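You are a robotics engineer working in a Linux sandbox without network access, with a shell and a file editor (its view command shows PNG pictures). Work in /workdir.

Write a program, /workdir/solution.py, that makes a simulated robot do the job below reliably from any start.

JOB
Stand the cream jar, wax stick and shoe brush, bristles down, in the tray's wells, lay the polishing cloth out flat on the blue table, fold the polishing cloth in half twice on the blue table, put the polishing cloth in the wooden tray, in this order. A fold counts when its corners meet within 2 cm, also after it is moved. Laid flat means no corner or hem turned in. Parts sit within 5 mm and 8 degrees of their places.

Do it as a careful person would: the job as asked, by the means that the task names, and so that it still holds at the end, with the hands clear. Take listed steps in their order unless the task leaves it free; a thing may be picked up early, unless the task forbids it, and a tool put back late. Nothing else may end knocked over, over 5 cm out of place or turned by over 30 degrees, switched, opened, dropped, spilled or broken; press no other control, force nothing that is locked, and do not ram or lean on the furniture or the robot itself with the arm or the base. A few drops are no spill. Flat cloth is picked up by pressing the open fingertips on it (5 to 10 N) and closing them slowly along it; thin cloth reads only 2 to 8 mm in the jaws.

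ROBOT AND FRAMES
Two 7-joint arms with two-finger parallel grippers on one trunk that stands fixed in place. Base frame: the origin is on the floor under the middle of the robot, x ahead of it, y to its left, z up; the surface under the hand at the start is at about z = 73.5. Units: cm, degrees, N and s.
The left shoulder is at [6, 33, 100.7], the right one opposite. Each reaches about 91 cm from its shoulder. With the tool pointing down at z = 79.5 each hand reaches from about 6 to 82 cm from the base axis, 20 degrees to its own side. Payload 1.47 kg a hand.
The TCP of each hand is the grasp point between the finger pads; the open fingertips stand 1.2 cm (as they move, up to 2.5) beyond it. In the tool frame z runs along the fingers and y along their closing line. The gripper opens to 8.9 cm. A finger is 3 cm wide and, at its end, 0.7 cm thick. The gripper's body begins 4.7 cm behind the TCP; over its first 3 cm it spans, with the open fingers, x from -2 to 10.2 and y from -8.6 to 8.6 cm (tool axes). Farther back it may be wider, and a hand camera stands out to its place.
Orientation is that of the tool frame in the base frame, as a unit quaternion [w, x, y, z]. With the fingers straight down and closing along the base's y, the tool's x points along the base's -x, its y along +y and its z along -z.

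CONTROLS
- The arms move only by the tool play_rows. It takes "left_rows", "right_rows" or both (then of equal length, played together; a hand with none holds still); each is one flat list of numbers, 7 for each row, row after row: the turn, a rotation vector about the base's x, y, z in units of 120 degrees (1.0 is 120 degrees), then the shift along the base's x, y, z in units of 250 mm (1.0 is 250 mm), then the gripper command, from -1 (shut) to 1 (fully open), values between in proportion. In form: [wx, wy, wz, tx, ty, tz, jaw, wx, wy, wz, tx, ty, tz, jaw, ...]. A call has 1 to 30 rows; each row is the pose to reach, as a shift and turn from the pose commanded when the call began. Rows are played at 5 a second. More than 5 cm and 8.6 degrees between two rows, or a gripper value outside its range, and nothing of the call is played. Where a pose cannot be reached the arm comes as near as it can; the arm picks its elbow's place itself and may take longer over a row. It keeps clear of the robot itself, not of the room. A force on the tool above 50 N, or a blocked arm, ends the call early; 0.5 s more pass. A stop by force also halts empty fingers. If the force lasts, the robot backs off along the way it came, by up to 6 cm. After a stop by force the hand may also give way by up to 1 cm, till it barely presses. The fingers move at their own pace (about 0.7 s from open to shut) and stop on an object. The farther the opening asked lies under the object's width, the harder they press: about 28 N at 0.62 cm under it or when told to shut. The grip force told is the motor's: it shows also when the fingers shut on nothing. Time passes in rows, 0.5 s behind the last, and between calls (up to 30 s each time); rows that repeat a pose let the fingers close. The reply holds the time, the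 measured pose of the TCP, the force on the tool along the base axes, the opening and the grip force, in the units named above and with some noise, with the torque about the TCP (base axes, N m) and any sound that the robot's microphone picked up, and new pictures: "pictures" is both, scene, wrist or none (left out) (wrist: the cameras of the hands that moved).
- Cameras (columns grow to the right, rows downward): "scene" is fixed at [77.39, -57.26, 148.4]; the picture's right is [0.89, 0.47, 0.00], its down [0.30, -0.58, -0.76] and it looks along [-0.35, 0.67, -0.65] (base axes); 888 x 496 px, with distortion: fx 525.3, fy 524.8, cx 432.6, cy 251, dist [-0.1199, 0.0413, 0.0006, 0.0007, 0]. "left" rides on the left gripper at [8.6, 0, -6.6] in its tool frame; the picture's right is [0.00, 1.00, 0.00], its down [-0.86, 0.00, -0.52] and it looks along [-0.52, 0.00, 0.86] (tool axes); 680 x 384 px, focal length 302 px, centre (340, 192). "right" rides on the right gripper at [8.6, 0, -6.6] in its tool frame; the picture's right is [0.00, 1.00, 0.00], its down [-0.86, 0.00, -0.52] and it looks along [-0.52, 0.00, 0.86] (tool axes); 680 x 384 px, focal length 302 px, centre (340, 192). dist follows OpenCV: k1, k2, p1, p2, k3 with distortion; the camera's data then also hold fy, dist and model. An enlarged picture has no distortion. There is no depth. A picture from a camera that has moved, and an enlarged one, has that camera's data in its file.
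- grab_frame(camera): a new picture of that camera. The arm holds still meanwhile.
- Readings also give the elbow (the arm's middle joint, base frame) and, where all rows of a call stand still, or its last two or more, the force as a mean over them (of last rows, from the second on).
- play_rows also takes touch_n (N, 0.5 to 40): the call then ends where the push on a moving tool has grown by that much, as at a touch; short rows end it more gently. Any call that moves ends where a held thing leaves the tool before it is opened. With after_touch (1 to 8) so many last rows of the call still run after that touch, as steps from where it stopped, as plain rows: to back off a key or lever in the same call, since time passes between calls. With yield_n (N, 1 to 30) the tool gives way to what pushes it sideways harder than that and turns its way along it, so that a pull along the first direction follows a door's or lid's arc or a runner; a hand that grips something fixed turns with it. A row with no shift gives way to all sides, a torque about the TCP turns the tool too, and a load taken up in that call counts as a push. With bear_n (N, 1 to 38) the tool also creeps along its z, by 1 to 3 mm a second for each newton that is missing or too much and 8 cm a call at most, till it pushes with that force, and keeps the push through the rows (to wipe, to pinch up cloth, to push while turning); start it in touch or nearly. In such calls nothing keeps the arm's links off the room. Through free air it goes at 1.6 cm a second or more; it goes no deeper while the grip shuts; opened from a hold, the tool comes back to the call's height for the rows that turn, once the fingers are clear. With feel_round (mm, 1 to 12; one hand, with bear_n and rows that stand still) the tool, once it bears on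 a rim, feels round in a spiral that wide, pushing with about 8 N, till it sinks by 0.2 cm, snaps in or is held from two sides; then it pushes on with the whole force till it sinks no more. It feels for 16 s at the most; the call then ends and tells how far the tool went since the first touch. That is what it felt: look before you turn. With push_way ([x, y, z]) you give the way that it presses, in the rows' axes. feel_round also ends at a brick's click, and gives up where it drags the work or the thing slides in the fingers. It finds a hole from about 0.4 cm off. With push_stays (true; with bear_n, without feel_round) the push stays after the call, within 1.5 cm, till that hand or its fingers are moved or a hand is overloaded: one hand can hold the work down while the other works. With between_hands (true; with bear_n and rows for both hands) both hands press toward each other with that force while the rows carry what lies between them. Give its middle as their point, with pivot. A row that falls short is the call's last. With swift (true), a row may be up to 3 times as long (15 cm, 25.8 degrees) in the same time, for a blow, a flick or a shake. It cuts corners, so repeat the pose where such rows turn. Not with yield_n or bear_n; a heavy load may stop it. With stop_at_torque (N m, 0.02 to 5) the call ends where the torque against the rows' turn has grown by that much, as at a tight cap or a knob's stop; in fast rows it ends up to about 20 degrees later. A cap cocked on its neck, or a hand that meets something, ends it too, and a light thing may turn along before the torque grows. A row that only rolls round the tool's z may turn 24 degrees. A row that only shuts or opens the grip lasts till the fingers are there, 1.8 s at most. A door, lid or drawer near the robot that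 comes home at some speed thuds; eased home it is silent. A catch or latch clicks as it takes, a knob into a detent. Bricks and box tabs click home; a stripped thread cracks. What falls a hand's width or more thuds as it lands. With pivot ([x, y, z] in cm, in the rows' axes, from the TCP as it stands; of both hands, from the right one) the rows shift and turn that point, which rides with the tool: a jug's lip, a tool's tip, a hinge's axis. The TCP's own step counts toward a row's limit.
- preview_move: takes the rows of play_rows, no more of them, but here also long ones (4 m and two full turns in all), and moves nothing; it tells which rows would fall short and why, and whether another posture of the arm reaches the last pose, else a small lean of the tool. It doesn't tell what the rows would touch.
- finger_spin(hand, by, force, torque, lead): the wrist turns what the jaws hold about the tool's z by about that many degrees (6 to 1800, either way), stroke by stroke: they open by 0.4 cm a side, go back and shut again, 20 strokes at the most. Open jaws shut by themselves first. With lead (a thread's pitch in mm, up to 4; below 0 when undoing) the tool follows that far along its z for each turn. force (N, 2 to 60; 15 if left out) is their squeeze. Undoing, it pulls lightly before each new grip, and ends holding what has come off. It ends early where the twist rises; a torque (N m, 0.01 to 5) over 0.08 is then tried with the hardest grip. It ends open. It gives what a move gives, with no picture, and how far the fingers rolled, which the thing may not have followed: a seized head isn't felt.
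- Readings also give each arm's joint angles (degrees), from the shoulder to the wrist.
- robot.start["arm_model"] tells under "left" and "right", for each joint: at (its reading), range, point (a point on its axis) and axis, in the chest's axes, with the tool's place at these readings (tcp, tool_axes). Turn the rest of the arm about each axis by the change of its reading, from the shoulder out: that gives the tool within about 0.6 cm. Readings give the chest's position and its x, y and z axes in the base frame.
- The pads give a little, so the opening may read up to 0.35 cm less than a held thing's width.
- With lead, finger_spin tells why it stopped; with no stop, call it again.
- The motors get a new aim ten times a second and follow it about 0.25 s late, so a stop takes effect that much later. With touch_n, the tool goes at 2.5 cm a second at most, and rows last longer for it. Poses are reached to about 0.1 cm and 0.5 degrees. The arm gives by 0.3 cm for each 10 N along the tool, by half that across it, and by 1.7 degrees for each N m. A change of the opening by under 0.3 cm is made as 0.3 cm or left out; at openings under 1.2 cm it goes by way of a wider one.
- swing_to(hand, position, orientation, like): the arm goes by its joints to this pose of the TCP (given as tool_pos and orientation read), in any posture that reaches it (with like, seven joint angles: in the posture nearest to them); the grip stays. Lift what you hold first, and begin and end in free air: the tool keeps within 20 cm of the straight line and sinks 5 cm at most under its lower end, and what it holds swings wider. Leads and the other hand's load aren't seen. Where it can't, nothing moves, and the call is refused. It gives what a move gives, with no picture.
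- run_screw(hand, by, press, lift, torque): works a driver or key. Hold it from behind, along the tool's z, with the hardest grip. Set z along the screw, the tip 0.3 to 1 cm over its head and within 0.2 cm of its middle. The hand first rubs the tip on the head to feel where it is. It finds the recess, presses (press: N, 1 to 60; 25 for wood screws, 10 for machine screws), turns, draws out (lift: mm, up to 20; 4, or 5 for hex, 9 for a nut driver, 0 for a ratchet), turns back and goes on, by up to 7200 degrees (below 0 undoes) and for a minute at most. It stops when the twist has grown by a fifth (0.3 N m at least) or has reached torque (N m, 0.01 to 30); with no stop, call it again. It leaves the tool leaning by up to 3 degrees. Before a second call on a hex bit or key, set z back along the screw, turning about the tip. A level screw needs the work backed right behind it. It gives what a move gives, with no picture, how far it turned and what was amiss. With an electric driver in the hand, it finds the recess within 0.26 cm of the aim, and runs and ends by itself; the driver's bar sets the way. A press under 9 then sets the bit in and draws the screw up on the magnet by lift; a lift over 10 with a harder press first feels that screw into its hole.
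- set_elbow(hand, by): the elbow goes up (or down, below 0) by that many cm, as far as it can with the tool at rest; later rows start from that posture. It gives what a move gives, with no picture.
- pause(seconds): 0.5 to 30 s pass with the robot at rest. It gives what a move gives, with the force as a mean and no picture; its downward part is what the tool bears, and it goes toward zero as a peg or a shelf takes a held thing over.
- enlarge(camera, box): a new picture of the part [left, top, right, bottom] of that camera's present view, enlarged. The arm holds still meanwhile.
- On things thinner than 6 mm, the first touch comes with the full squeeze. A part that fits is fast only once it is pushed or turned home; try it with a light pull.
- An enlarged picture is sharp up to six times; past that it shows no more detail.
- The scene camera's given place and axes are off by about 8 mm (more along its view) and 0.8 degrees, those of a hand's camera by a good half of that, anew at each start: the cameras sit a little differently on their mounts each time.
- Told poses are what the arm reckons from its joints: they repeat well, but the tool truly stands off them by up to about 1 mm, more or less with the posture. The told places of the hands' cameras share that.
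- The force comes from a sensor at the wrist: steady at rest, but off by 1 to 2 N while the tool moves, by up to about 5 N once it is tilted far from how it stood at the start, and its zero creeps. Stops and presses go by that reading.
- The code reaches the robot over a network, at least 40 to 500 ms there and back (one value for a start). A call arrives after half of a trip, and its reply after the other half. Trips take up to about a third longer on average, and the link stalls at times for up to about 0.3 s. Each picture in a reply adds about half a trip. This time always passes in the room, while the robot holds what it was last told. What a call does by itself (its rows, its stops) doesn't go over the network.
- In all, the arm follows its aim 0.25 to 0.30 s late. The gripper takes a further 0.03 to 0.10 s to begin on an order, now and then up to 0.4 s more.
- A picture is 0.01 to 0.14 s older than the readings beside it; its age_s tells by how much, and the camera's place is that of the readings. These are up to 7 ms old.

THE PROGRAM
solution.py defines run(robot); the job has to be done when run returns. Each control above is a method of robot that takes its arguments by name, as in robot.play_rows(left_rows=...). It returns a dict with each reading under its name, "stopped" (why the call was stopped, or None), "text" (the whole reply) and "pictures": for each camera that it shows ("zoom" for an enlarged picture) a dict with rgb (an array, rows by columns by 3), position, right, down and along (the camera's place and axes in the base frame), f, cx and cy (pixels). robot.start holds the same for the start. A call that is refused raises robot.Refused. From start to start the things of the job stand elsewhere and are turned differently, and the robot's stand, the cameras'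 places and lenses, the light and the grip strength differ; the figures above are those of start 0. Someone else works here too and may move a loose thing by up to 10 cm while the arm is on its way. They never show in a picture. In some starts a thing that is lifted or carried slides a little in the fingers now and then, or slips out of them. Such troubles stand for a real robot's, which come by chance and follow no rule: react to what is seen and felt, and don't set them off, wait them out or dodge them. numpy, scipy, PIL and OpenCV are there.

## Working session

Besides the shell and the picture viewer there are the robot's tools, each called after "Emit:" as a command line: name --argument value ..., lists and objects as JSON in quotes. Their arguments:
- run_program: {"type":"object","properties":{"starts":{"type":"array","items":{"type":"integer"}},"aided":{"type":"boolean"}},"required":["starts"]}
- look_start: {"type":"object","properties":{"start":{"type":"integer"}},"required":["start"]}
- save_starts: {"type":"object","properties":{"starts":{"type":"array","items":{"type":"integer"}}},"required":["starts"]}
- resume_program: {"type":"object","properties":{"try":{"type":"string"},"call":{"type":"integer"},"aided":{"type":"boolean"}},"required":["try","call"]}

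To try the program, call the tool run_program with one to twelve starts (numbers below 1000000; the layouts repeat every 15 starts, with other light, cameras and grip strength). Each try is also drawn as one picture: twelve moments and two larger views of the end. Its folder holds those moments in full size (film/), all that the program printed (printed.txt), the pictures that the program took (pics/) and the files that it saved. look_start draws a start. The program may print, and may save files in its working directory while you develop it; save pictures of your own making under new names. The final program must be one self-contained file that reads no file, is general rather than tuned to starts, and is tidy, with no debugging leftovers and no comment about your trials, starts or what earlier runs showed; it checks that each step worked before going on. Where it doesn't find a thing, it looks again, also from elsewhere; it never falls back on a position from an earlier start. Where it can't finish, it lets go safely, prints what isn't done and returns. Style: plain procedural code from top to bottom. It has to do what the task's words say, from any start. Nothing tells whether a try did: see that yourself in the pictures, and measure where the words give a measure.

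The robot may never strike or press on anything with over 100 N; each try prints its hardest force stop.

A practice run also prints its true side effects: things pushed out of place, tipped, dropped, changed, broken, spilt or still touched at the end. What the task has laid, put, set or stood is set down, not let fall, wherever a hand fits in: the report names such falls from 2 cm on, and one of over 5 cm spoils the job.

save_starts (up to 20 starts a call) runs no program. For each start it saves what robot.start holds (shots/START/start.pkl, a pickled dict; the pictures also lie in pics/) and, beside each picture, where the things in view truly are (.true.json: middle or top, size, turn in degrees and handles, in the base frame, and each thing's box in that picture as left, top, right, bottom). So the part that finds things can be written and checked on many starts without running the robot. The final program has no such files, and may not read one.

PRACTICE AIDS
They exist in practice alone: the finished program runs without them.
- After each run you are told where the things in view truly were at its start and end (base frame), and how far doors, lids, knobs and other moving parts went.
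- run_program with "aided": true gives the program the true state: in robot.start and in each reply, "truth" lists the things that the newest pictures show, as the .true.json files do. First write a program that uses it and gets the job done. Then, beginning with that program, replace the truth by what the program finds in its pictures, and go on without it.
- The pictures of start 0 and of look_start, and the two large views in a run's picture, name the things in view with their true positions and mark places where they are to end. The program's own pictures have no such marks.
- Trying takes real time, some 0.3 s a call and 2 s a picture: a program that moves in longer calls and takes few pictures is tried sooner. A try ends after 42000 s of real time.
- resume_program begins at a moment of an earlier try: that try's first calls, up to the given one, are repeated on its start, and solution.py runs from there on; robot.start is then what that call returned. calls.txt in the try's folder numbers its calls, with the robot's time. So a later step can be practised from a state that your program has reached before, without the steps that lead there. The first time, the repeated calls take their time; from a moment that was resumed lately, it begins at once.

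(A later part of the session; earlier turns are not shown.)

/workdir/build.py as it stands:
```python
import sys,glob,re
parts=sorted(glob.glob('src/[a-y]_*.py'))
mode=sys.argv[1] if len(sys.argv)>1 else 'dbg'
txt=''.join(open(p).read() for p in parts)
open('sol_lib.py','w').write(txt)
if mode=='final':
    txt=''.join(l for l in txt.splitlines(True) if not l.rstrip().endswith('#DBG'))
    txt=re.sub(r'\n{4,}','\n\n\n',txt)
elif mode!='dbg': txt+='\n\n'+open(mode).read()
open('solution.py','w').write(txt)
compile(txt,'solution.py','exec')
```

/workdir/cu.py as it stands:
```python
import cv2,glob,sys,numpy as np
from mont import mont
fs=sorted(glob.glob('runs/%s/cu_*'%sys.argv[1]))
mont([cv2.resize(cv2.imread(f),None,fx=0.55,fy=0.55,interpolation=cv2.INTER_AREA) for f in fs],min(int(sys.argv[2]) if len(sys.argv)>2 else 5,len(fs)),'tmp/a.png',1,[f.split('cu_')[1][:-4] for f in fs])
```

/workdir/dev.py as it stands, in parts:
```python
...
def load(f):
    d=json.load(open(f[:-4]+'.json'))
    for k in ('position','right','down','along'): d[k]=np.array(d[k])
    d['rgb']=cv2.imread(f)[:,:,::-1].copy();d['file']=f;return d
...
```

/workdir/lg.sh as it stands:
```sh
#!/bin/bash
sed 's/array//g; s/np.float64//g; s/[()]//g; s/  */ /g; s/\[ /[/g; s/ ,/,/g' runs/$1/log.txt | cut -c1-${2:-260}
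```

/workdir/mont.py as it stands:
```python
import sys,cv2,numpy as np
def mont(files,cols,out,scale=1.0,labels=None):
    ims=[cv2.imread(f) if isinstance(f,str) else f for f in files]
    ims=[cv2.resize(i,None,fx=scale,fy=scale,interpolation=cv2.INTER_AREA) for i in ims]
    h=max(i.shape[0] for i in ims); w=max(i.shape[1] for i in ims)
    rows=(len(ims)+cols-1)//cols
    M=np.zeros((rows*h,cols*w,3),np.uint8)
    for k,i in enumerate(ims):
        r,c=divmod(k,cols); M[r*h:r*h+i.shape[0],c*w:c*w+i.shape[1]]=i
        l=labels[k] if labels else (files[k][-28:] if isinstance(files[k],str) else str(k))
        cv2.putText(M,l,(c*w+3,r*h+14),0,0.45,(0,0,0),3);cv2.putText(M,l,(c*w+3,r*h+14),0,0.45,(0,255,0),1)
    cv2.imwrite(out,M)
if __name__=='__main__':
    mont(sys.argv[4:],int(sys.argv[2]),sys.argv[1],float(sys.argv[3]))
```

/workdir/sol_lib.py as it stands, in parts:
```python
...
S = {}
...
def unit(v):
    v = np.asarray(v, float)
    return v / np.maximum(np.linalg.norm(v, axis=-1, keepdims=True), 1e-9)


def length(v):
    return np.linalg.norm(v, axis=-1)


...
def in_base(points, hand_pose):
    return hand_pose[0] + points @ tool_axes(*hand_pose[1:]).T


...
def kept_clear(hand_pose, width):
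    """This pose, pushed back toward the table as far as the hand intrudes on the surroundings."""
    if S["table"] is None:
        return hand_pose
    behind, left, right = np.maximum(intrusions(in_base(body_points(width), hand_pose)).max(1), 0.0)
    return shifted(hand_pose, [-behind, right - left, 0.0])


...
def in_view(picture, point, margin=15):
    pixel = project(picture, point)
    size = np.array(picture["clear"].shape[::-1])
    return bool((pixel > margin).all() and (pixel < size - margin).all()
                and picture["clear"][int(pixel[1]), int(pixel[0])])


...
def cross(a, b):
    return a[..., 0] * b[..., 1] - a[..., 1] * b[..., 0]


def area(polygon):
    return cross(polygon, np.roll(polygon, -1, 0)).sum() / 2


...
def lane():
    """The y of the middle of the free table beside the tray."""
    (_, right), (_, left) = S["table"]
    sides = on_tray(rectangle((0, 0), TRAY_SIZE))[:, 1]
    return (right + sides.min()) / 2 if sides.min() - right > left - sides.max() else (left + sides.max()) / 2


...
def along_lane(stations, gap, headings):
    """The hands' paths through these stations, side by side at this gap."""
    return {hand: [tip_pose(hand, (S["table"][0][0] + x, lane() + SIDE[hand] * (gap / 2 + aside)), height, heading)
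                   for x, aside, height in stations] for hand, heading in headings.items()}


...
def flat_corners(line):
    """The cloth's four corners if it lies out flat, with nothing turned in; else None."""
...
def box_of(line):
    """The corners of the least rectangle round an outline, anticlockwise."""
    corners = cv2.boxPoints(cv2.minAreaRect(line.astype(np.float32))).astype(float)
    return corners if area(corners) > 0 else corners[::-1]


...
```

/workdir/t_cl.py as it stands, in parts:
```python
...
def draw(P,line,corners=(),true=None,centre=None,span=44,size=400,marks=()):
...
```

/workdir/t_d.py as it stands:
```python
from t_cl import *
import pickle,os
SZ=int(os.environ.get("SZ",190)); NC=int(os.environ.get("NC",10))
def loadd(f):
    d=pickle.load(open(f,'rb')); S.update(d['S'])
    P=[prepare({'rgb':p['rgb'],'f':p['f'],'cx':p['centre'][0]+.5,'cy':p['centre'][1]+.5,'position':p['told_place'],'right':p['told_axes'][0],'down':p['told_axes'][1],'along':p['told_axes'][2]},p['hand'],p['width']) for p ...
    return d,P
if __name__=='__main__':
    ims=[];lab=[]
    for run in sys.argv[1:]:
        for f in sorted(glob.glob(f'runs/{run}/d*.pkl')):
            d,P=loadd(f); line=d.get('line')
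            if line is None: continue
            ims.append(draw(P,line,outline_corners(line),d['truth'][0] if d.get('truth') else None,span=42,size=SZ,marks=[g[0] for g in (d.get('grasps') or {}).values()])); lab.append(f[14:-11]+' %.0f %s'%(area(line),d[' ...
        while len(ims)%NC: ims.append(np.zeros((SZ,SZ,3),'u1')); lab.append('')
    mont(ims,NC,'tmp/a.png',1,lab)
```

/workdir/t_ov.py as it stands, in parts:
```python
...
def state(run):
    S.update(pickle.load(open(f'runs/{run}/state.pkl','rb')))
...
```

View /workdir/tmp/a.png

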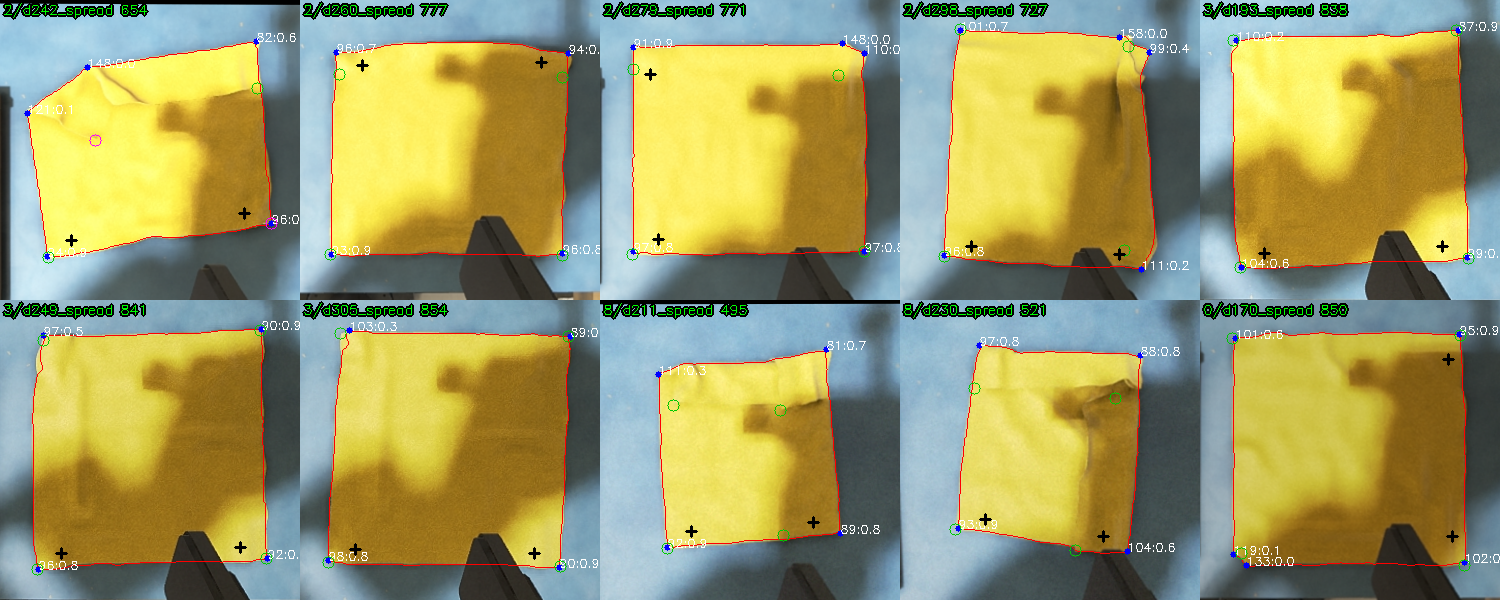

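```bash
cd /workdir && grep -h "LAY\|choices" runs/020_start2/log.txt | tail -9 | cut -c1-170; sed -n '/^def resume/,$p' runs/025_start0/solution.py | tail -50; ./lg.sh 025_start0 200 | tail -22
```

```text
[501/2047 #230] LAY (10.0, 0.0, 33.0) False True []
[528/2195 #242] choices (np.float64(17.3), [(array([47.,  1.]), 4), (array([ 50., -21.]), 6)], np.True_, np.True_)
[542/2237 #249] LAY (38.0, 0.0, 33.0) True True []
[566/2354 #260] choices (np.float64(19.3), [(array([63., -0.]), -4), (array([ 63., -23.]), -6)], np.True_, np.False_)
[580/2403 #267] LAY (10.0, 0.0, 33.0) True False []
[605/2530 #279] choices (np.float64(17.2), [(array([45.,  2.]), -7), (array([66.,  3.]), 105)], np.False_, np.False_)
[622/2581 #286] LAY (10.0, 0.0, 33.0) False False []
[648/2725 #298] choices (np.float64(9.8), [(array([44., -2.]), -9), (array([ 43., -20.]), 2)], np.False_, np.True_)
[691/2928 #319] LAY (10.0, 0.0, 33.0) False True []
def resume(robot, run):
    begin(robot)
    S.update(pickle.load(open('/workdir/runs/%s/state.pkl' % run, 'rb')))
    S['now'] = robot.pause(seconds=0.5); S['calls'] = 0; S['inner'] = {}; S['doubtful'] = []
    S['width'] = {h: (opening(h) if opening(h) > 1 else 0.0) for h in HANDS}


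def closeup(hand, xy, tag):
    travel({hand: reaching(hand, *view_pose(xy, 14.0, 0.0, 10.0))}, {hand: FULL_OPEN})
    p = take_picture(hand)
    c = project(p, at_height(xy, 0.2))
    r = S['robot'].enlarge(camera=hand, box=[int(c[0]-90), int(c[1]-70), int(c[0]+90), int(c[1]+70)])
    cv2.imwrite('cu_%03d_%s.png' % (S['calls'], tag), r['pictures']['zoom']['rgb'][:, :, ::-1])
    snap(tag)

def corner(i):
    snap('c'); return np.array(cloth_truth()[0][i][:2])

def press(hand, spot, heading, width, push=2.0, pitch=0.0):
    g = pinch_pose(spot, heading, pitch, width=width)
    travel({hand: hover_over(hand, g)}, {hand: width}, height=10.0)
    go(hand, shifted(g, 1.2 * UP), step=0.5)
    go(hand, shifted(g, -0.5 * UP), step=0.25, settle=0, touch_n=push)
    note('touch', tcp(hand) - g[0], force(hand))

def run(robot):
    resume(robot, '020_start0')
    out = way(45.0); hand = 'left'
    park('right')
    for tag, roll, push in (('r2', 2.0, 0.9), ('r1', 1.0, 0.9), ('r3', 3.0, 1.0)):
        c = corner(1)
        g = pinch_pose(c - 2.6 * out, -45.0, width=2.0)
        g = pose(g[0], g[1], roll * out)
        travel({hand: hover_over(hand, g)}, {hand: 2.0}, height=10.0)
        go(hand, shifted(g, 1.2 * UP), step=0.5)
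        go(hand, shifted(g, -0.5 * UP), step=0.25, settle=0, touch_n=2.0)
        rub(np.linspace(2.0, 4.0, 5), {hand: -out}, push)
        note('rubbed', force(hand), S['now'][hand + '_torque']); snap('mid')
        rub(np.linspace(4.0, 7.5, 8), {hand: -out}, 0.0)
        note('rubbed', force(hand), S['now'][hand + '_torque'])
        go(hand, raised(hand, 8.0), step=2.0)
        closeup(hand, corner(1), tag)
[484/0 #1] snap c [[37.4, 3.8, 73.6], [65.4, 2.9, 73.6], [67.5, -25.0, 73.6], [38.5, -25.7, 73.6]], 0.98, 74.5 [48.1, 1.97, 103.39], 8.89 [35.98, -52.05, 105.5 ], 8.89
[495/15 #5] rubbed [-1.8 -1.4 8.3] [-0.15, 0.11, 0.0]
[495/16 #5] snap mid [[37.7, 3.9, 73.6], [66.3, 3.2, 73.6], [67.6, -25.0, 73.6], [38.5, -25.5, 73.7]], 0.98, 74.4 [64.36, 1.34, 75.99], 4.1 [35.99, -52.03, 105.51], 8.89
[498/24 #6] rubbed [-1.4 -1.3 6.3] [-0.14, 0.12, 0.0]
[500/29 #7] snap c [[38.0, 4.2, 73.6], [66.4, 3.6, 73.6], [68.2, -24.5, 73.6], [38.8, -25.1, 73.6]], 1.0, 74.5 [65.44, 2.86, 81.01], 7.49 [36.01, -52.03, 105.51], 8.89
[503/33 #9] snap r2 [[38.0, 4.2, 73.6], [66.4, 3.6, 73.6], [68.2, -24.5, 73.6], [38.8, -25.1, 73.6]], 1.0, 74.5 [63.23, 3.69, 78.18], 8.89 [36., -52.03, 105.51], 8.89
[503/34 #9] snap c [[38.0, 4.2, 73.6], [66.4, 3.6, 73.6], [68.2, -24.5, 73.6], [38.8, -25.1, 73.6]], 1.0, 74.5 [63.23, 3.69, 78.18], 8.89 [36., -52.03, 105.51], 8.89
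[515/50 #13] rubbed [-1.5 -1.3 9.3] [-0.13, 0.19, 0.02]
[515/52 #13] snap mid [[38.4, 4.5, 73.6], [66.9, 3.8, 73.6], [68.3, -24.5, 73.6], [38.9, -24.8, 73.6]], 0.98, 74.3 [65.38, 2.21, 75.97], 4.02 [35.99, -52.03, 105.51], 8.89
[518/62 #14] rubbed [-1.9 -0.6 7.2] [-0.14, 0.19, 0.03]
[520/66 #15] snap c [[38.8, 4.9, 73.6], [67.3, 4.3, 73.6], [68.9, -23.9, 73.6], [39.4, -24.4, 73.6]], 1.0, 74.5 [66.52, 3.71, 81.01], 7.49 [36.01, -52.03, 105.51], 8.89
[523/70 #17] snap r1 [[38.8, 4.9, 73.6], [67.3, 4.3, 73.6], [68.9, -23.9, 73.6], [39.4, -24.4, 73.6]], 1.0, 74.5 [64.06, 4.35, 78.15], 8.89 [36., -52.03, 105.51], 8.89
[523/71 #17] snap c [[38.8, 4.9, 73.6], [67.3, 4.3, 73.6], [68.9, -23.9, 73.6], [39.4, -24.4, 73.6]], 1.0, 74.5 [64.06, 4.35, 78.15], 8.89 [36., -52.03, 105.51], 8.89
[534/87 #21] rubbed [-0.8 -1.4 8.7] [-0.08, 0.14, 0.01]
[534/89 #21] snap mid [[39.3, 5.3, 73.6], [67.8, 4.6, 73.6], [69.2, -23.7, 73.6], [39.8, -23.9, 73.6]], 0.98, 74.2 [66.22, 2.89, 75.93], 4.06 [35.99, -52.03, 105.51], 8.89
[537/99 #22] rubbed [-1.6 -0.9 6.3] [-0.09, 0.14, 0.02]
[539/103 #23] snap c [[39.6, 5.7, 73.6], [68.2, 5.1, 73.6], [69.7, -23.2, 73.6], [40.2, -23.7, 73.6]], 1.0, 74.5 [67.35, 4.32, 80.92], 7.45 [36., -52.03, 105.51], 8.89
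[542/107 #25] snap r3 [[39.6, 5.7, 73.6], [68.2, 5.1, 73.6], [69.7, -23.2, 73.6], [40.2, -23.7, 73.6]], 1.0, 74.5 [65.02, 5.15, 78.19], 8.85 [36.01, -52.03, 105.5 ], 8.89
```

```bash
cd /workdir && for r in 021 022 023 024; do echo "=== $r"; sed -n '/^def run(robot)/,$p' runs/${r}_start0/solution.py | awk '/^def run\(robot\)/{n++} n>=2' | head -40; ./lg.sh ${r}_start0 130 | grep snap | grep -v "snap c " | tail -8; done; grep -n "LOOK" runs/020_start2/log.txt | tail -5 | cut -c1-200
```

```text
=== 021
def run(robot):
    resume(robot, '020_start0')
    ear = np.array([66.1, 3.6]); out = way(45.0)
    closeup('left', ear, 'before')
    # opening rub across the ear
    hand = 'left'
    g = pinch_pose(ear - 2.0 * out, -45.0, width=1.5)
    travel({hand: hover_over(hand, g)}, {hand: 1.5}, height=10.0)
    go(hand, shifted(g, 1.2 * UP), step=0.5)
    go(hand, shifted(g, -0.5 * UP), step=0.25, settle=0, touch_n=2.0)
    note('touch', tcp(hand) - g[0], force(hand))
    rub(np.linspace(1.5, 5.5, 8), {hand: -out}, 0.2)
    note('rubbed', force(hand))
    go(hand, raised(hand, 8.0), step=2.0)
    closeup('left', ear, 'opened')
    look('x')
[487/0 #3] snap before [[37.4, 3.8, 73.6], [65.4, 2.9, 73.6], [67.5, -25.0, 73.6], [38.5, -25.7, 73.6]], 0.98, 74.5 [62.88, 3.6, 7
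[503/30 #10] snap opened [[39.5, 5.8, 73.6], [67.9, 5.5, 73.6], [70.0, -22.6, 73.6], [40.6, -23.5, 73.6]], 0.99, 74.2 [62.92, 3.64
=== 022
def run(robot):
    resume(robot, '020_start0')
    out = way(45.0); hand = 'left'; park('right')
    # V1: shut tips on the ear, slide inward
    c = corner(1)
    press(hand, c - 0.2 * out, -45.0, 0.0)
    go(hand, shifted(pose_now(hand), -0.15 * UP), step=0.25)
    note('F', force(hand))
    go(hand, shifted(pose_now(hand), np.append(-3.0 * out, 0)), step=0.3)
    note('F', force(hand))
    go(hand, raised(hand, 8.0), step=2.0)
    closeup(hand, corner(1), 'V1')
    # V3: outer finger on the bare table
    c = corner(1)
    press(hand, c - 0.3 * out, -45.0, 4.0)
    rub(np.linspace(4.0, 0.0, 9), {hand: -out}, 0.3)
    go(hand, shifted(pose_now(hand), 2.5 * UP), step=0.75)
    note('V3', opening(hand)); snap('held')
    set_jaws({hand: 3.0})
    go(hand, raised(hand, 8.0), step=2.0)
    closeup(hand, corner(1), 'V3')
    # V4: crosswise
    c = corner(1)
    press(hand, c - 0.5 * out, 45.0, 4.0)
    rub(np.linspace(4.0, 0.0, 9), {hand: 0 * out}, 0.3)
    go(hand, shifted(pose_now(hand), np.append(2.0 * out, 2.5)), step=0.75)
    note('V4', opening(hand)); snap('held')
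    set_jaws({hand: 3.0})
    go(hand, raised(hand, 8.0), step=2.0)
    closeup(hand, corner(1), 'V4')
[502/34 #9] snap V1 [[37.4, 3.8, 73.6], [64.7, 2.6, 73.6], [67.5, -25.0, 73.6], [38.5, -25.7, 73.6]], 0.97, 74.9 [61.5, 2.61, 78.1
[516/68 #14] snap held [[37.4, 3.8, 73.6], [63.6, 0.4, 75.9], [67.5, -25.0, 73.6], [38.5, -25.7, 73.6]], 0.95, 77.1 [63.08, 0.94, 
[522/76 #18] snap V3 [[37.4, 3.8, 73.6], [65.1, 1.8, 73.6], [67.5, -25.0, 73.6], [38.5, -25.7, 73.6]], 0.97, 74.7 [61.87, 1.81, 78
[538/108 #23] snap held [[39.9, 6.2, 73.6], [67.1, 3.8, 75.8], [69.6, -22.4, 73.6], [39.9, -23.5, 73.7]], 0.96, 77.0 [66.21, 2.86,
[544/116 #27] snap V4 [[39.8, 6.1, 73.6], [67.4, 4.2, 73.6], [69.6, -22.6, 73.6], [39.9, -23.5, 73.7]], 0.97, 74.7 [64.17, 4.18, 7
=== 023
def run(robot):
    resume(robot, '020_start0')
    out = way(45.0); hand = 'left'
    c = corner(1)
    park('left')
    press('right', c - 17 * out + [2, -2], -45.0, 3.0)
    go('right', shifted(pose_now('right'), -0.45 * UP), step=0.25)
    note('pin', force('right'))
    for tag, heading, pitch, push in (('V5', 45.0, 0.0, 0.3), ('V5b', 45.0, 20.0, 0.3)):
        c = corner(1)
        press(hand, c - 1.5 * out, heading, 0.0, pitch=pitch)
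        go(hand, shifted(pose_now(hand), -push * UP), step=0.25)
        note('F', force(hand))
        go(hand, shifted(pose_now(hand), np.append(3.0 * out, 0)), step=0.3)
        note('F', force(hand), force('right'))
        go(hand, shifted(pose_now(hand), np.append(2.0 * out, 0)), step=0.3)
        go(hand, raised(hand, 8.0), step=2.0)
        closeup(hand, corner(1), tag)
    c = corner(1)
    press(hand, c, 45.0, 0.0)
    go(hand, shifted(pose_now(hand), -0.8 * UP), step=0.25)
    note('F', force(hand))
    p = pose_now(hand)
    go(hand, *[shifted(p, np.append(0.7 * way(a), 0)) for a in range(0, 720, 45)], p, step=0.6)
    go(hand, raised(hand, 8.0), step=2.0)
    closeup(hand, corner(1), 'V6')
    go('right', raised('right', 10.0), step=2.0); park('right')
    c = corner(1)
    press(hand, c - 4.0 * out, -45.0, 4.0)
    rub(np.linspace(4.0, 0.0, 9), {hand: 0 * out}, 0.4)
    go(hand, shifted(pose_now(hand), np.append(-5 * out, 9)), step=1.5)
    play({hand: [[0, 0, 0, *(np.append(k * 5 * out, 0) / 25), -1] for k in (1, -1, 1, -1, 1, -1, 0, 0)]}, swift=True)
    note('shaken', opening(hand))
    go(hand, shifted(pose_now(hand), np.append(5 * out, -8)), step=1.5)
    S['inner'][hand] = 0.0
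    release([hand])
    closeup(hand, corner(1), 'V8')
[517/99 #14] snap V5 [[40.3, 5.7, 73.6], [68.1, 5.2, 73.6], [69.9, -22.0, 73.6], [40.3, -23.3, 73.6]], 0.96, 74.5 [64.9, 5.12, 78.
[537/163 #23] snap V5b [[42.9, 8.6, 73.6], [71.1, 8.2, 73.6], [72.3, -19.6, 73.6], [42.9, -20.5, 73.7]], 0.98, 74.4 [67.97, 8.19, 
[558/237 #31] snap V6 [[43.2, 8.9, 73.6], [71.1, 8.1, 73.6], [72.5, -19.5, 73.6], [43.0, -20.4, 73.7]], 0.97, 74.5 [67.84, 8.17, 7
[596/337 #45] snap V8 [[46.3, 9.9, 73.6], [70.3, 8.5, 73.6], [75.3, -16.1, 73.6], [45.7, -17.8, 73.7]], 0.85, 76.6 [67.09, 8.5, 78
=== 024
def run(robot):
    resume(robot, '020_start0')
    out = way(45.0); hand = 'left'
    c = corner(1)
    park('left')
    press('right', c - 17 * out + [2, -2], -45.0, 3.0)
    for tag, heading, pitch, push, d in (('V5', 45.0, 0.0, 0.45, 45.0), ('V5b', 45.0, 25.0, 0.45, 45.0), ('V5c', -45.0, 0.0, 0.3, 45.0), ('V5d', 45.0, -20.0, 0.45, 30.0)):
        c = corner(1)
        press(hand, c - 2.0 * way(d), heading, 0.0, pitch=pitch)
        set_jaws({'right': 3.0}, wait=8, bear_n=18.0, push_stays=True)
        go(hand, shifted(pose_now(hand), -push * UP), step=0.25)
        note('F', force(hand), force('right'))
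        go(hand, shifted(pose_now(hand), np.append(2.5 * way(d), 0)), step=0.3)
        note('F', force(hand), force('right'))
        go(hand, shifted(pose_now(hand), np.append(3.5 * way(d), 0)), step=0.3)
        go(hand, raised(hand, 8.0), step=2.0)
        closeup(hand, corner(1), tag)
[519/106 #17] snap V5 [[40.5, 5.2, 73.6], [65.9, -3.2, 73.6], [69.2, -22.8, 73.6], [39.9, -24.2, 73.6]], 0.83, 75.8 [63.12, -2.56,
[548/207 #40] snap V5b [[40.5, 5.2, 73.6], [65.9, -3.2, 73.6], [69.2, -22.8, 73.6], [39.9, -24.2, 73.6]], 0.83, 75.8 [63.52, -2.35
[575/309 #62] snap V5c [[40.5, 5.2, 73.6], [65.9, -3.2, 73.6], [69.2, -22.8, 73.6], [39.9, -24.2, 73.6]], 0.83, 75.8 [63.51, -2.42
[600/404 #75] snap V5d [[40.4, 5.1, 73.6], [68.1, -1.0, 73.6], [69.2, -22.8, 73.6], [39.9, -24.2, 73.6]], 0.86, 75.7 [64.95, -1.05
128:[485/1997 #223] LOOK ([[44.8, -9.4, 74.3], [49.4, -24.2, 74.3], [53.1, -16.2, 73.6], [71.6, 1.4, 74.7]], 0.53, 76.4)
137:[528/2194 #242] LOOK ([[66.3, -22.5, 74.0], [49.2, -24.3, 74.3], [44.9, 4.0, 73.6], [59.7, -2.0, 74.8]], 0.75, 75.3)
146:[566/2353 #260] LOOK ([[61.4, -25.8, 73.6], [38.8, -25.8, 73.6], [38.9, 3.6, 73.6], [61.7, 2.4, 74.2]], 0.89, 75.0)
155:[605/2530 #279] LOOK ([[65.6, -21.2, 73.8], [43.3, -24.5, 73.6], [43.0, 4.9, 73.6], [66.4, 4.8, 73.6]], 0.88, 75.1)
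164:[648/2725 #298] LOOK ([[43.7, -21.1, 74.1], [42.9, 1.7, 73.6], [71.7, -0.4, 73.6], [69.5, -21.6, 73.7]], 0.83, 75.2)
```

```bash
cd /workdir && cat > t_f.py <<'EOF'
from t_d import *
ims=[];lab=[]
for a in sys.argv[1:]:
    run,k,n=a.split(':')
    for f in sorted(glob.glob(f'runs/{run}/d*.pkl'))[:int(n)]:
        d,P=loadd(f); line=d.get('line')
        if line is None or not d.get('truth'): continue
        T=d['truth'][0]; c=np.array(T[int(k)])
        best=max(P,key=lambda p: in_view(p,c)-0.01*length(p['told_place']-c))
        ims.append(draw([best],None,(),T,centre=c[:2],span=11,size=SZ,marks=[g[0] for g in (d.get('grasps') or {}).values()])); lab.append(f[14:-11]+' z%.1f'%(c[2]-73.5))
mont(ims,NC,'tmp/a.png',1,lab)
EOF
grep LOOK runs/020_start3/log.txt | cut -c1-150 | sed -n '5,7p'; SZ=200 NC=8 python3 t_f.py 020_start0:1:8 020_start3:0:8 020_start3:1:8 020_start3:2:8 020_start3:3:8
```

```text
[378/1357 #175] LOOK ([[68.3, -32.1, 74.0], [66.9, -10.6, 73.6], [41.7, -12.7, 73.6], [49.1, -40.8, 74.4]], 0.75, 77.1)
[417/1527 #193] LOOK ([[68.2, -34.3, 73.8], [66.9, -6.0, 73.6], [38.2, -6.9, 73.6], [39.4, -35.8, 73.7]], 0.96, 74.7)
[457/1714 #212] LOOK ([[46.6, -34.0, 73.6], [52.2, -8.7, 76.5], [66.3, -6.5, 73.6], [64.7, -35.0, 73.8]], 0.66, 76.9)
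```

View /workdir/tmp/a.png

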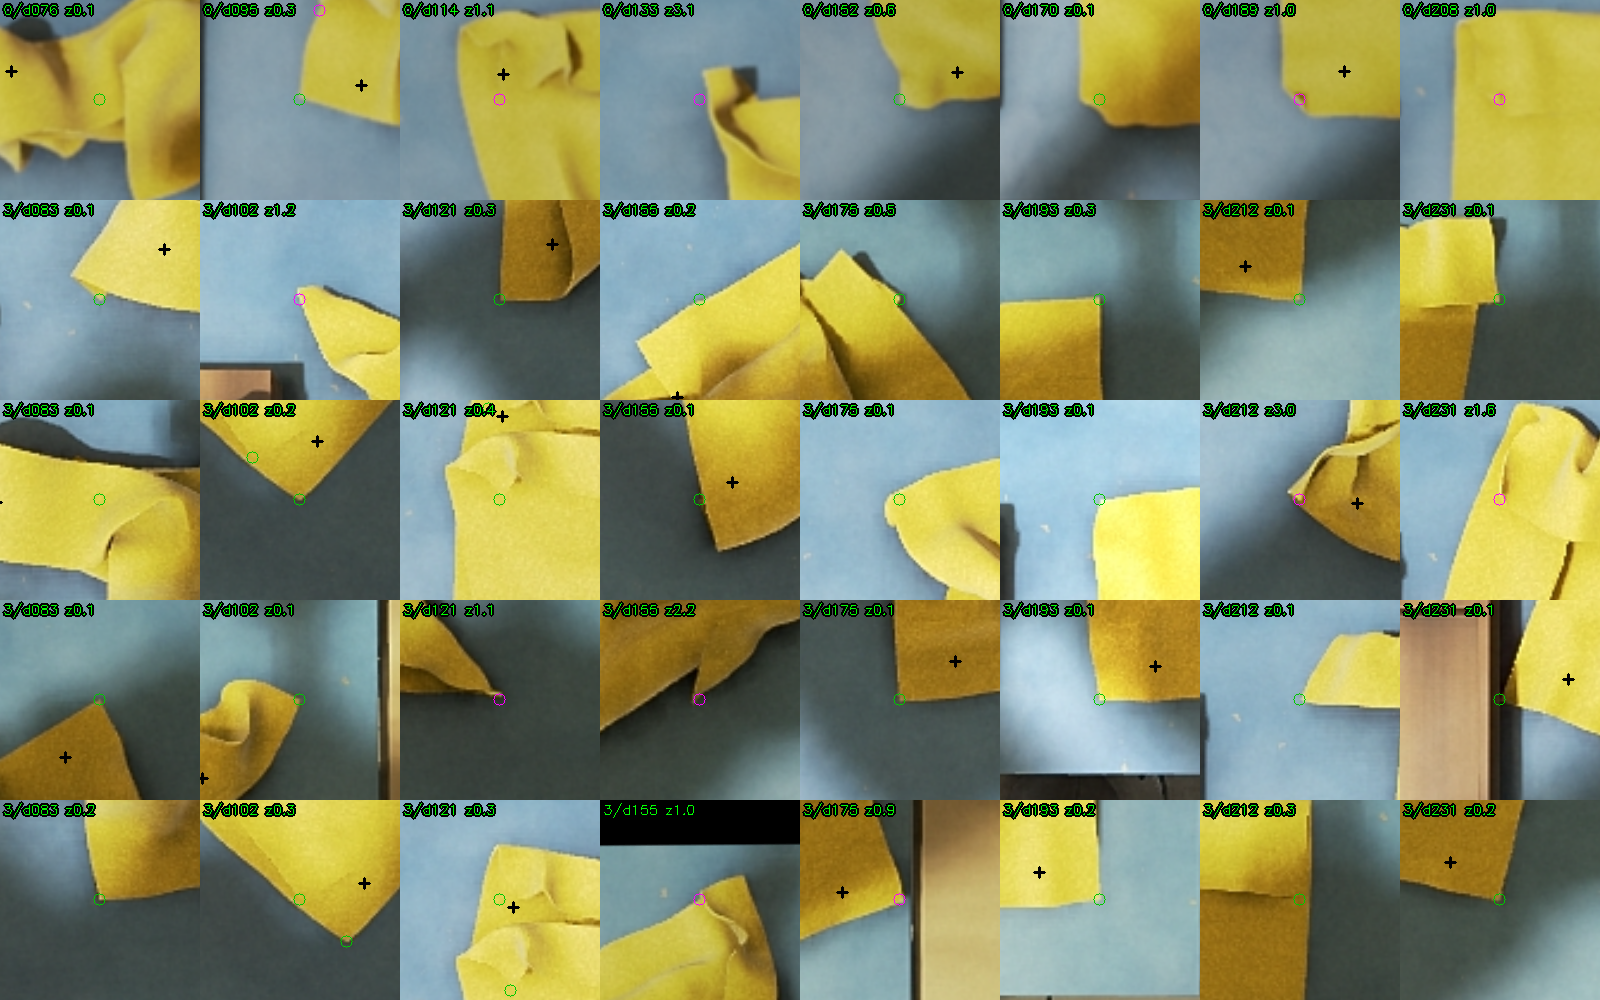

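```bash
cd /workdir && cat > t_g.py <<'EOF'
from t_d import *
def square_of(line):
    tips = []
    for corner in box_of(line):
        ahead = np.roll(line, -np.argmin(length(line - corner)), 0)
        (a, u), (b, v) = [(side[12:27].mean(0), unit(side[35:50].mean(0) - side[12:27].mean(0))) for side in (ahead, ahead[::-1])]
        tips.append(a + u * cross(b - a, v) / cross(u, v))
    return np.array(tips)
for f in sorted(glob.glob('runs/0[1-9]*/d*.pkl')):
    d=pickle.load(open(f,'rb')); line=d.get('line')
    if line is None or area(line)<790: continue
    S.update(d['S'])
    t=square_of(line); T=np.array(d['truth'][0])
    dev=np.array([cv2.pointPolygonTest(t.astype('f4'),tuple(map(float,p)),True) for p in line])
    far=cdist(line,t).min(1)>2.5
    print(f[5:-4],'%.0f'%area(line),d['truth'][1],'sides',length(t-np.roll(t,1,0)).round(1),'flaw',cdist(t,line).min(1).round(2),'true',cdist(t,T[:,:2]).min(1).round(1),'dev %.1f %.1f'%(dev[far].min(),dev[far].max()),flat_corners(line) is not None)
EOF
python3 build.py; python3 t_g.py
```

```text
   square [27.42 29.1  29.28 28.69] 842.4758941087589 [99, 82, 88, 101] [0.17, 0.51, 0.23, 0.19]
010_start8/d020_b 842 0.97 sides [29.3 26.3 29.3 28.5] flaw [0.46 0.33 0.13 0.13] true [0.7 0.7 0.6 0.1] dev -1.2 0.3 False
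   square [27.28 29.04 29.24 28.73] 842.9587131556773 [101, 84, 86, 104] [0.02, 0.44, 0.19, 0.11]
011_start8/d003_a 843 0.97 sides [29.2 26.3 29.5 28.5] flaw [0.4  0.47 0.11 0.09] true [0.6 0.7 0.6 0.2] dev -1.3 0.3 False
   square [10.66  6.13 11.83 29.31 21.47  8.55  7.89 28.72] 795.055220005619 [127, 129, 86, 79, 74, 139, 18, 99] [0.11, 0.1, 0.19, 0.48, 0.64, 0.99, 0.0, 0.22]
011_start8/d015_b 795 0.95 sides [29.5 28.7 28.8 25.8] flaw [0.44 0.01 0.22 0.68] true [0.2 0.3 0.6 0.7] dev -1.0 5.3 False
   square [27.25 29.09 29.31 28.73] 844.5346757441475 [102, 81, 87, 104] [0.06, 0.51, 0.18, 0.15]
012_start8/d003_a 845 0.97 sides [29.3 26.3 29.5 28.5] flaw [0.42 0.47 0.12 0.06] true [0.6 0.7 0.6 0.2] dev -1.3 0.3 False
   square [23.08 28.66 29.1  23.39  8.41] 838.122151444546 [95, 102, 101, 142, 132] [0.23, 0.06, 0.15, 0.22, 0.14]
016_start0/d177_spread 838 0.95 sides [28.3 28.7 29.6 29.4] flaw [2.8  0.39 0.59 0.49] true [5.8 0.2 0.6 0.4] dev -1.0 2.0 False
   square [23.76 28.4  27.96 22.78  8.24] 813.1021277557559 [96, 105, 91, 136, 134] [0.16, 0.06, 0.08, 0.13, 0.1]
016_start0/d194_spread 813 0.92 sides [28.5 29.1 28.7 28.1] flaw [0.37 0.68 0.2  2.91] true [0.2 0.6 0.2 5.9] dev -0.8 2.1 False
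   square [ 2.27 27.57 28.76 29.12 27.57] 851.7131408212947 [116, 101, 96, 85, 128] [0.32, 0.12, 0.13, 0.31, 0.38]
016_start1/d208_spread 852 0.98 sides [29.1 29.1 29.3 28.5] flaw [1.14 0.38 0.35 0.09] true [1.6 0.1 0.4 0.2] dev -0.7 0.3 False
   square [28.95 27.44 28.97 28.74] 813.4790191828358 [100, 87, 89, 75] [0.08, 0.43, 0.13, 0.23]
016_start5/d182_spread 813 0.93 sides [28.3 28.2 28.3 28. ] flaw [0.19 0.57 0.13 0.03] true [0.9 0.3 1.  0.3] dev -1.4 1.2 False
   square [28.17 28.27 29.57 28.27] 817.8267654902727 [98, 90, 90, 94] [0.1, 0.33, 0.19, 0.11]
016_start5/d199_spread 818 0.94 sides [28.2 28.9 28.8 29.1] flaw [0.47 0.59 0.1  0.28] true [0.4 0.4 0.5 0.2] dev -0.6 1.1 False
   square [29.1  29.   28.81 28.04] 842.0961083804028 [97, 103, 99, 96] [0.18, 0.08, 0.13, 0.13]
016_start7/d128_spread 842 0.98 sides [28.8 29.4 29.6 29.5] flaw [0.42 0.4  0.66 0.59] true [0.1 0.3 0.3 0.5] dev -0.5 0.6 False
   square [29.23 28.96 28.76 28.56] 854.6379533694096 [98, 102, 98, 102] [0.15, 0.12, 0.07, 0.16]
016_start7/d145_spread 855 0.98 sides [29.3 29.7 29.4 29.2] flaw [0.5  0.45 0.48 0.27] true [0.4 0.3 0.2 0.1] dev -0.1 0.2 True
   square [10.48  0.84 17.99 28.66 29.08 29.39] 843.6158630072568 [74, 104, 100, 85, 79, 90] [0.17, 0.1, 0.11, 0.27, 0.55, 0.2]
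018_start5/d133_spread 844 0.98 sides [29.4 29.6 28.3 28.8] flaw [0.34 0.47 0.03 0.24] true [0.3 0.4 1.  0.5] dev -0.6 4.5 False
   square [26.95 28.43 28.58 28.29  1.33] 827.4680502559603 [104, 87, 98, 0, 84] [0.07, 0.34, 0.13, 0.0, 0.37]
018_start8/d193_spread 827 0.95 sides [29.  28.9 28.9 24.6] flaw [0.62 0.07 0.38 0.05] true [0.6 0.1 0.5 3.5] dev -3.5 0.5 False
   square [29.14 29.   27.92 28.16] 822.5041442921274 [101, 97, 90, 88] [0.11, 0.11, 0.24, 0.45]
018_start8/d212_spread 823 0.94 sides [29.  30.3 28.1 28.2] flaw [0.4  1.11 0.13 0.06] true [0.3 0.9 0.4 0.5] dev -1.3 2.2 False
   square [29.28 26.2  28.77 29.16] 805.7898385866822 [88, 94, 92, 97] [0.37, 0.13, 0.25, 0.17]
018_start8/d230_spread 806 0.92 sides [29.3 29.6 26.1 29. ] flaw [0.78 0.26 0.12 0.45] true [0.4 2.1 0.1 0.3] dev -0.7 1.2 False
   square [29.18 28.61 29.07 29.33] 847.6157270915338 [104, 80, 85, 91] [0.11, 0.32, 0.36, 0.23]
019_start5/d003_x 848 0.98 sides [29.4 29.5 28.3 28.8] flaw [0.32 0.5  0.04 0.17] true [0.2 0.3 1.  0.4] dev -0.5 0.5 True
   square [29.51 27.45 27.76 27.47] 805.8446031484257 [93, 90, 93, 93] [0.12, 0.42, 0.25, 0.27]
019_start5/d101_x 806 0.94 sides [27.5 29.8 27.2 27.7] flaw [0.32 0.24 0.67 0.08] true [0.2 0.1 1.  1. ] dev -1.1 0.3 False
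   square [29.18 29.08 29.33 29.03] 851.2787969072651 [88, 89, 98, 76] [0.31, 0.24, 0.16, 0.44]
019_start5/d139_x 851 0.98 sides [29.  29.  29.  28.7] flaw [0.1  0.32 0.42 0.08] true [0.3 0.4 0.8 0.2] dev -0.7 0.3 True
   square [29.37 28.18 29.35 28.82] 846.3784471533106 [98, 92, 98, 87] [0.14, 0.33, 0.12, 0.29]
019_start5/d157_x 846 0.98 sides [29.2 29.4 29.1 28.8] flaw [0.3  0.6  0.34 0.5 ] true [0.2 0.7 0.4 0.8] dev -0.6 0.6 True
   square [27.62 28.82 28.47 27.37  2.19] 849.6581432099208 [102, 95, 101, 119, 133] [0.08, 0.07, 0.24, 0.14, 0.43]
020_start0/d170_spread 850 0.96 sides [29.5 29.3 29.3 28.7] flaw [1.23 0.59 0.09 0.59] true [1.9 0.3 0.1 0.7] dev -0.4 0.5 False
   square [29.59 28.74 27.76  1.99 27.94] 858.0552807593394 [96, 95, 126, 122, 93] [0.14, 0.21, 0.33, 0.25, 0.19]
020_start0/d226_spread 858 0.98 sides [29.5 29.6 29.2 29.2] flaw [0.32 0.29 0.43 1.04] true [0.1 0.1 0.3 1.7] dev -0.2 0.3 False
   square [29.34 28.75 27.71  1.97 27.72] 858.3209648153619 [94, 97, 124, 134, 98] [0.2, 0.25, 0.19, 0.45, 0.1]
020_start0/d282_spread 858 0.98 sides [29.3 29.2 29.2 29.1] flaw [0.38 0.28 0.5  0.86] true [0.2 0.2 0.5 1.5] dev -0.5 0.2 False
   square [28.56 28.97 28.93 29.44] 848.332770233292 [103, 95, 81, 99] [0.04, 0.2, 0.3, 0.12]
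020_start13/d217_flat 848 0.97 sides [29.6 28.8 29.4 28.8] flaw [0.24 0.52 0.4  0.09] true [0.6 0.4 0.1 0.3] dev -0.5 0.5 True
   square [28.74 28.77 28.04 28.73] 838.4264757606406 [99, 87, 110, 104] [0.09, 0.16, 0.22, 0.17]
020_start3/d193_spread 838 0.96 sides [29.4 29.6 29.4 28.6] flaw [0.76 0.65 0.18 1.04] true [0.5 0.5 0.2 0.5] dev -0.2 0.6 False
   square [29.02 29.05 27.61 29.69] 840.9387054728809 [92, 90, 97, 96] [0.22, 0.26, 0.28, 0.21]
020_start3/d249_spread 841 0.97 sides [29.7 29.4 29.6 27.3] flaw [0.55 0.48 0.39 0.08] true [0.4 0.4 0.4 0.7] dev -1.3 0.5 False
   square [29.26 29.36 27.89 29.27] 853.6601382673116 [90, 89, 103, 98] [0.27, 0.3, 0.22, 0.1]
020_start3/d305_spread 854 0.98 sides [29.2 29.5 28.3 29.3] flaw [0.13 0.28 0.17 0.43] true [0.2 0.2 0.6 0.3] dev -0.5 0.3 False
   square [29.12 28.56 29.25 28.47] 847.4276060715458 [98, 96, 92, 93] [0.13, 0.3, 0.13, 0.26]
020_start4/d121_flat 847 0.97 sides [29.4 28.8 29.1 29.3] flaw [0.55 0.63 0.4  0.31] true [1.1 0.4 0.3 0.2] dev -0.5 0.7 True
   square [29.16 28.9  29.2  28.89] 852.7094753971596 [101, 92, 90, 98] [0.11, 0.22, 0.32, 0.12]
020_start5/d171_flat 853 0.98 sides [29.2 29.6 29.2 29. ] flaw [0.44 0.52 0.13 0.24] true [0.4 0.2 0.4 0.3] dev -0.4 0.5 True
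   square [29.35 29.47 27.92  2.46 28.02] 870.7159138681749 [97, 89, 121, 133, 97] [0.19, 0.3, 0.03, 0.11, 0.18]
021_start0/d013_x 871 0.99 sides [30.1 29.3 29.5 29.6] flaw [0.46 0.35 0.26 1.25] true [0.4 0.1 0.2 1.9] dev -0.2 0.3 False
   square [29.28 28.85 29.35 28.89] 853.1683568738706 [105, 90, 84, 98] [0.06, 0.22, 0.34, 0.18]
038_start5/d003_see 853 0.98 sides [29.4 29.5 29.2 29.1] flaw [0.6  0.6  0.15 0.18] true [0.6 0.3 0.3 0.3] dev -0.5 0.4 True
```

```bash
cd /workdir && python3 cu.py 024_start0 4; ./lg.sh 024_start0 170 | head -24
```

```text
[482/0 #0] snap c [[37.4, 3.8, 73.6], [65.4, 2.9, 73.6], [67.5, -25.0, 73.6], [38.5, -25.7, 73.6]], 0.98, 74.5 [48.09, 1.92, 103.41], 8.89 [48.04, -23.92, 103.38], 8.89
[493/11 #4] touch [-0.01 -0.04 0.17] [-0.5 0.4 0.3]
[493/12 #4] snap c [[37.4, 3.8, 73.6], [65.4, 2.9, 73.6], [67.5, -25.0, 73.6], [38.5, -25.7, 73.6]], 0.98, 74.5 [35.97, 42.05, 105.42], 8.89 [55.37, -11.16, 76.12], 3.0
[503/45 #7] touch [-0.02 -0.04 0.26] [0.5 0.3 0.8]
[506/60 #9] F [-0.9 1.2 5.3] [-3.4 -0.8 16.9]
[509/68 #10] F [-1.8 -1.2 6.5] [-4.3 -1.2 18.8]
[514/88 #12] snap c [[40.5, 5.2, 73.6], [65.9, -3.2, 73.6], [69.2, -22.8, 73.6], [39.9, -24.2, 73.6]], 0.83, 75.8 [68.19, 5.8, 80.98], 0.0 [55.85, -10.86, 76.06], 3.08
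[517/96 #13] !! left hand out of reach, approached as far as the arm can: row 9 row 9: the arm would meet the other arm; short by 0.8 cm and 4.0 degrees
[518/98 #14] !! left hand out of reach, approached as far as the arm can: row 1 row 1: the arm would meet the other arm; short by 4.7 cm and 4.0 degrees
[518/101 #15] !! left hand out of reach, approached as far as the arm can: row 1 row 1: the arm would meet the other arm; short by 4.7 cm and 2.0 degrees
[519/103 #16] !! left hand out of reach, approached as far as the arm can: row 1 row 1: the arm would meet the other arm; short by 4.7 cm and 2.0 degrees
[519/106 #17] snap V5 [[40.5, 5.2, 73.6], [65.9, -3.2, 73.6], [69.2, -22.8, 73.6], [39.9, -24.2, 73.6]], 0.83, 75.8 [63.12, -2.56, 87.53], 8.89 [55.84, -10.87, 76.06], 3.
[519/107 #17] snap c [[40.5, 5.2, 73.6], [65.9, -3.2, 73.6], [69.2, -22.8, 73.6], [39.9, -24.2, 73.6]], 0.83, 75.8 [63.12, -2.56, 87.53], 8.89 [55.84, -10.87, 76.06], 3.0
[522/112 #18] !! left hand out of reach, approached as far as the arm can: row 2 row 2: the arm would meet the other arm; short by 0.8 cm and 7.0 degrees
[523/115 #19] !! left hand out of reach, approached as far as the arm can: row 1 row 1: the arm would meet the other arm; short by 0.8 cm and 7.0 degrees
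[524/118 #20] !! left hand out of reach, approached as far as the arm can: row 1 row 1: the arm would meet the other arm; short by 0.8 cm and 7.0 degrees
[525/121 #21] !! left hand out of reach, approached as far as the arm can: row 1 row 1: the arm would meet the other arm; short by 0.8 cm and 7.0 degrees
[526/124 #22] !! left hand out of reach, approached as far as the arm can: row 1 row 1: the arm would meet the other arm; short by 0.4 cm and 2.0 degrees
[526/127 #23] !! left hand out of reach, approached as far as the arm can: row 1 row 1: the arm would meet the other arm; short by 0.9 cm and 4.0 degrees
[527/131 #24] !! left hand out of reach, approached as far as the arm can: row 1 row 1: the arm would meet the other arm; short by 0.7 cm and 3.0 degrees
[528/134 #25] !! left hand out of reach, approached as far as the arm can: row 1 row 1: the arm would meet the other arm; short by 0.7 cm and 3.0 degrees
[529/138 #26] !! left hand out of reach, approached as far as the arm can: row 2 row 2: the arm would meet the other arm; short by 0.5 cm and 2.0 degrees
[530/141 #27] !! left hand out of reach, approached as far as the arm can: row 1 row 1: the arm would meet the other arm; short by 0.7 cm and 3.0 degrees
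[531/145 #28] !! left hand out of reach, approached as far as the arm can: row 1 row 1: the arm would meet the other arm; short by 0.5 cm and 2.0 degrees
```

View /workdir/tmp/a.png

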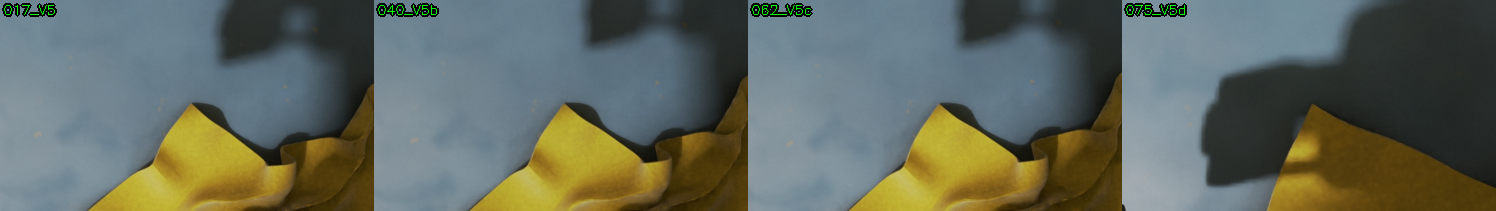

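```bash
cd /workdir && cat > t_h.py <<'EOF'
from t_d import *
for run in ('020_start0','020_start3','020_start4'):
    S.update(pickle.load(open(f'runs/{run}/state.pkl','rb'))); print(run,S['table'].ravel(),lane())
    P=along_lane([(38,0,33),(43,0,31),(43,0,28),(46,0,28),(33,0,22.5)],23,{'left':0,'right':0})
    for h in P:
        for p in P[h]:
            k=kept_clear(p,0); print(h,p[0],p[2],'->',(k[0]-p[0]), 'tip',in_base(np.array([0,0,2.45]),k))
EOF
python3 t_h.py | head -24; grep -h "taut" runs/020_*/log.txt | awk '{print $4}' | tr '\n' ' '
```

```text
020_start0 [ 34.6 -31.8  84.6  32.6] -10.960388490476424
left [ 71.7    0.98 108.72] [ 21.57 -10.51] -> [0. 0. 0.] tip [ 72.6    0.54 106.48]
left [ 76.42   1.08 106.56] [ 29.14 -13.21] -> [0. 0. 0.] tip [ 77.6    0.54 104.48]
left [ 76.55   1.01 103.65] [ 25.5  -11.56] -> [0. 0. 0.] tip [ 77.6    0.54 101.48]
left [ 79.28   1.11 103.47] [ 33.01 -14.36] -> [-1.04  0.    0.  ] tip [ 79.56   0.54 101.48]
left [67.37  0.66 98.42] [ 5.31 -2.8 ] -> [0. 0. 0.] tip [67.6   0.54 95.98]
right [ 72.18 -22.53 108.9 ] [9.88 1.56] -> [0. 0. 0.] tip [ 72.6  -22.46 106.48]
right [ 76.85 -22.57 106.81] [17.81  2.62] -> [-0.56  0.    0.  ] tip [ 77.04 -22.46 104.48]
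right [ 76.93 -22.56 103.84] [15.83  2.33] -> [-0.89  0.    0.  ] tip [ 76.71 -22.46 101.48]
right [ 79.69 -22.59 103.76] [21.78  3.08] -> [-2.87  0.    0.  ] tip [ 77.73 -22.46 101.48]
right [ 67.6  -22.46  98.43] [0. 0.] -> [0. 0. 0.] tip [ 67.6  -22.46  95.98]
020_start3 [ 35.  -41.8  84.2  22.6] -20.974383069115817
left [ 71.84  -8.74 108.47] [ 28.72 -18.2 ] -> [0. 0. 0.] tip [ 73.    -9.47 106.44]
left [ 76.53  -8.61 106.2 ] [ 37.9  -22.36] -> [0. 0. 0.] tip [ 78.    -9.47 104.44]
left [ 76.59  -8.64 103.26] [ 36.17 -21.34] -> [0. 0. 0.] tip [ 78.    -9.47 101.44]
left [ 79.37  -8.55 103.02] [ 43.51 -24.64] -> [-0.2  0.   0. ] tip [ 80.8   -9.47 101.44]
left [67.44 -9.09 98.3 ] [13.2  -9.04] -> [0. 0. 0.] tip [68.   -9.47 95.94]
right [ 72.57 -32.48 108.85] [10.    0.08] -> [0. 0. 0.] tip [ 73.   -32.47 106.44]
right [ 77.24 -32.48 106.77] [18.    0.13] -> [-1.29  0.    0.  ] tip [ 76.71 -32.47 104.44]
right [ 77.41 -32.48 103.82] [14.   0.1] -> [-1.97  0.    0.  ] tip [ 76.03 -32.47 101.44]
right [ 80.16 -32.48 103.74] [20.    0.14] -> [-3.94  0.    0.  ] tip [ 77.06 -32.47 101.44]
right [ 68.   -32.47  98.39] [0. 0.] -> [0. 0. 0.] tip [ 68.   -32.47  95.94]
020_start4 [ 35.  -26.6  84.2  37.8] -5.803307432579796
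left [ 72.22   6.01 108.77] [18.52 -7.55] -> [0. 0. 0.] tip [ 73.     5.7  106.47]
11.75 13.09 19.19 13.55 19.94 20.72 20.64 21.55 20.82 20.55 21.44 20.75 21.32 18.76 21.54 14.97 20.81 12.93 16.81 26.56 16.22 17.84 15.54 17.19 14.26 21.38 20.88 19.24 14.7 25.29 16.55 11.96 21.51 20.05 16.46 21.44 20.64 19.11 21.42 20.52 16.02 19.77 13.66 17.04 22.58 17.03 21.25 20.81 19.91 25.7 18.28 30.94 14.95 17.57 24.07 11.7 14.54 18.44 20.64 16.23 32.04 17.43 14.86 13.13 13.39 11.86 13.17 13.59 13.33 13.13 
```

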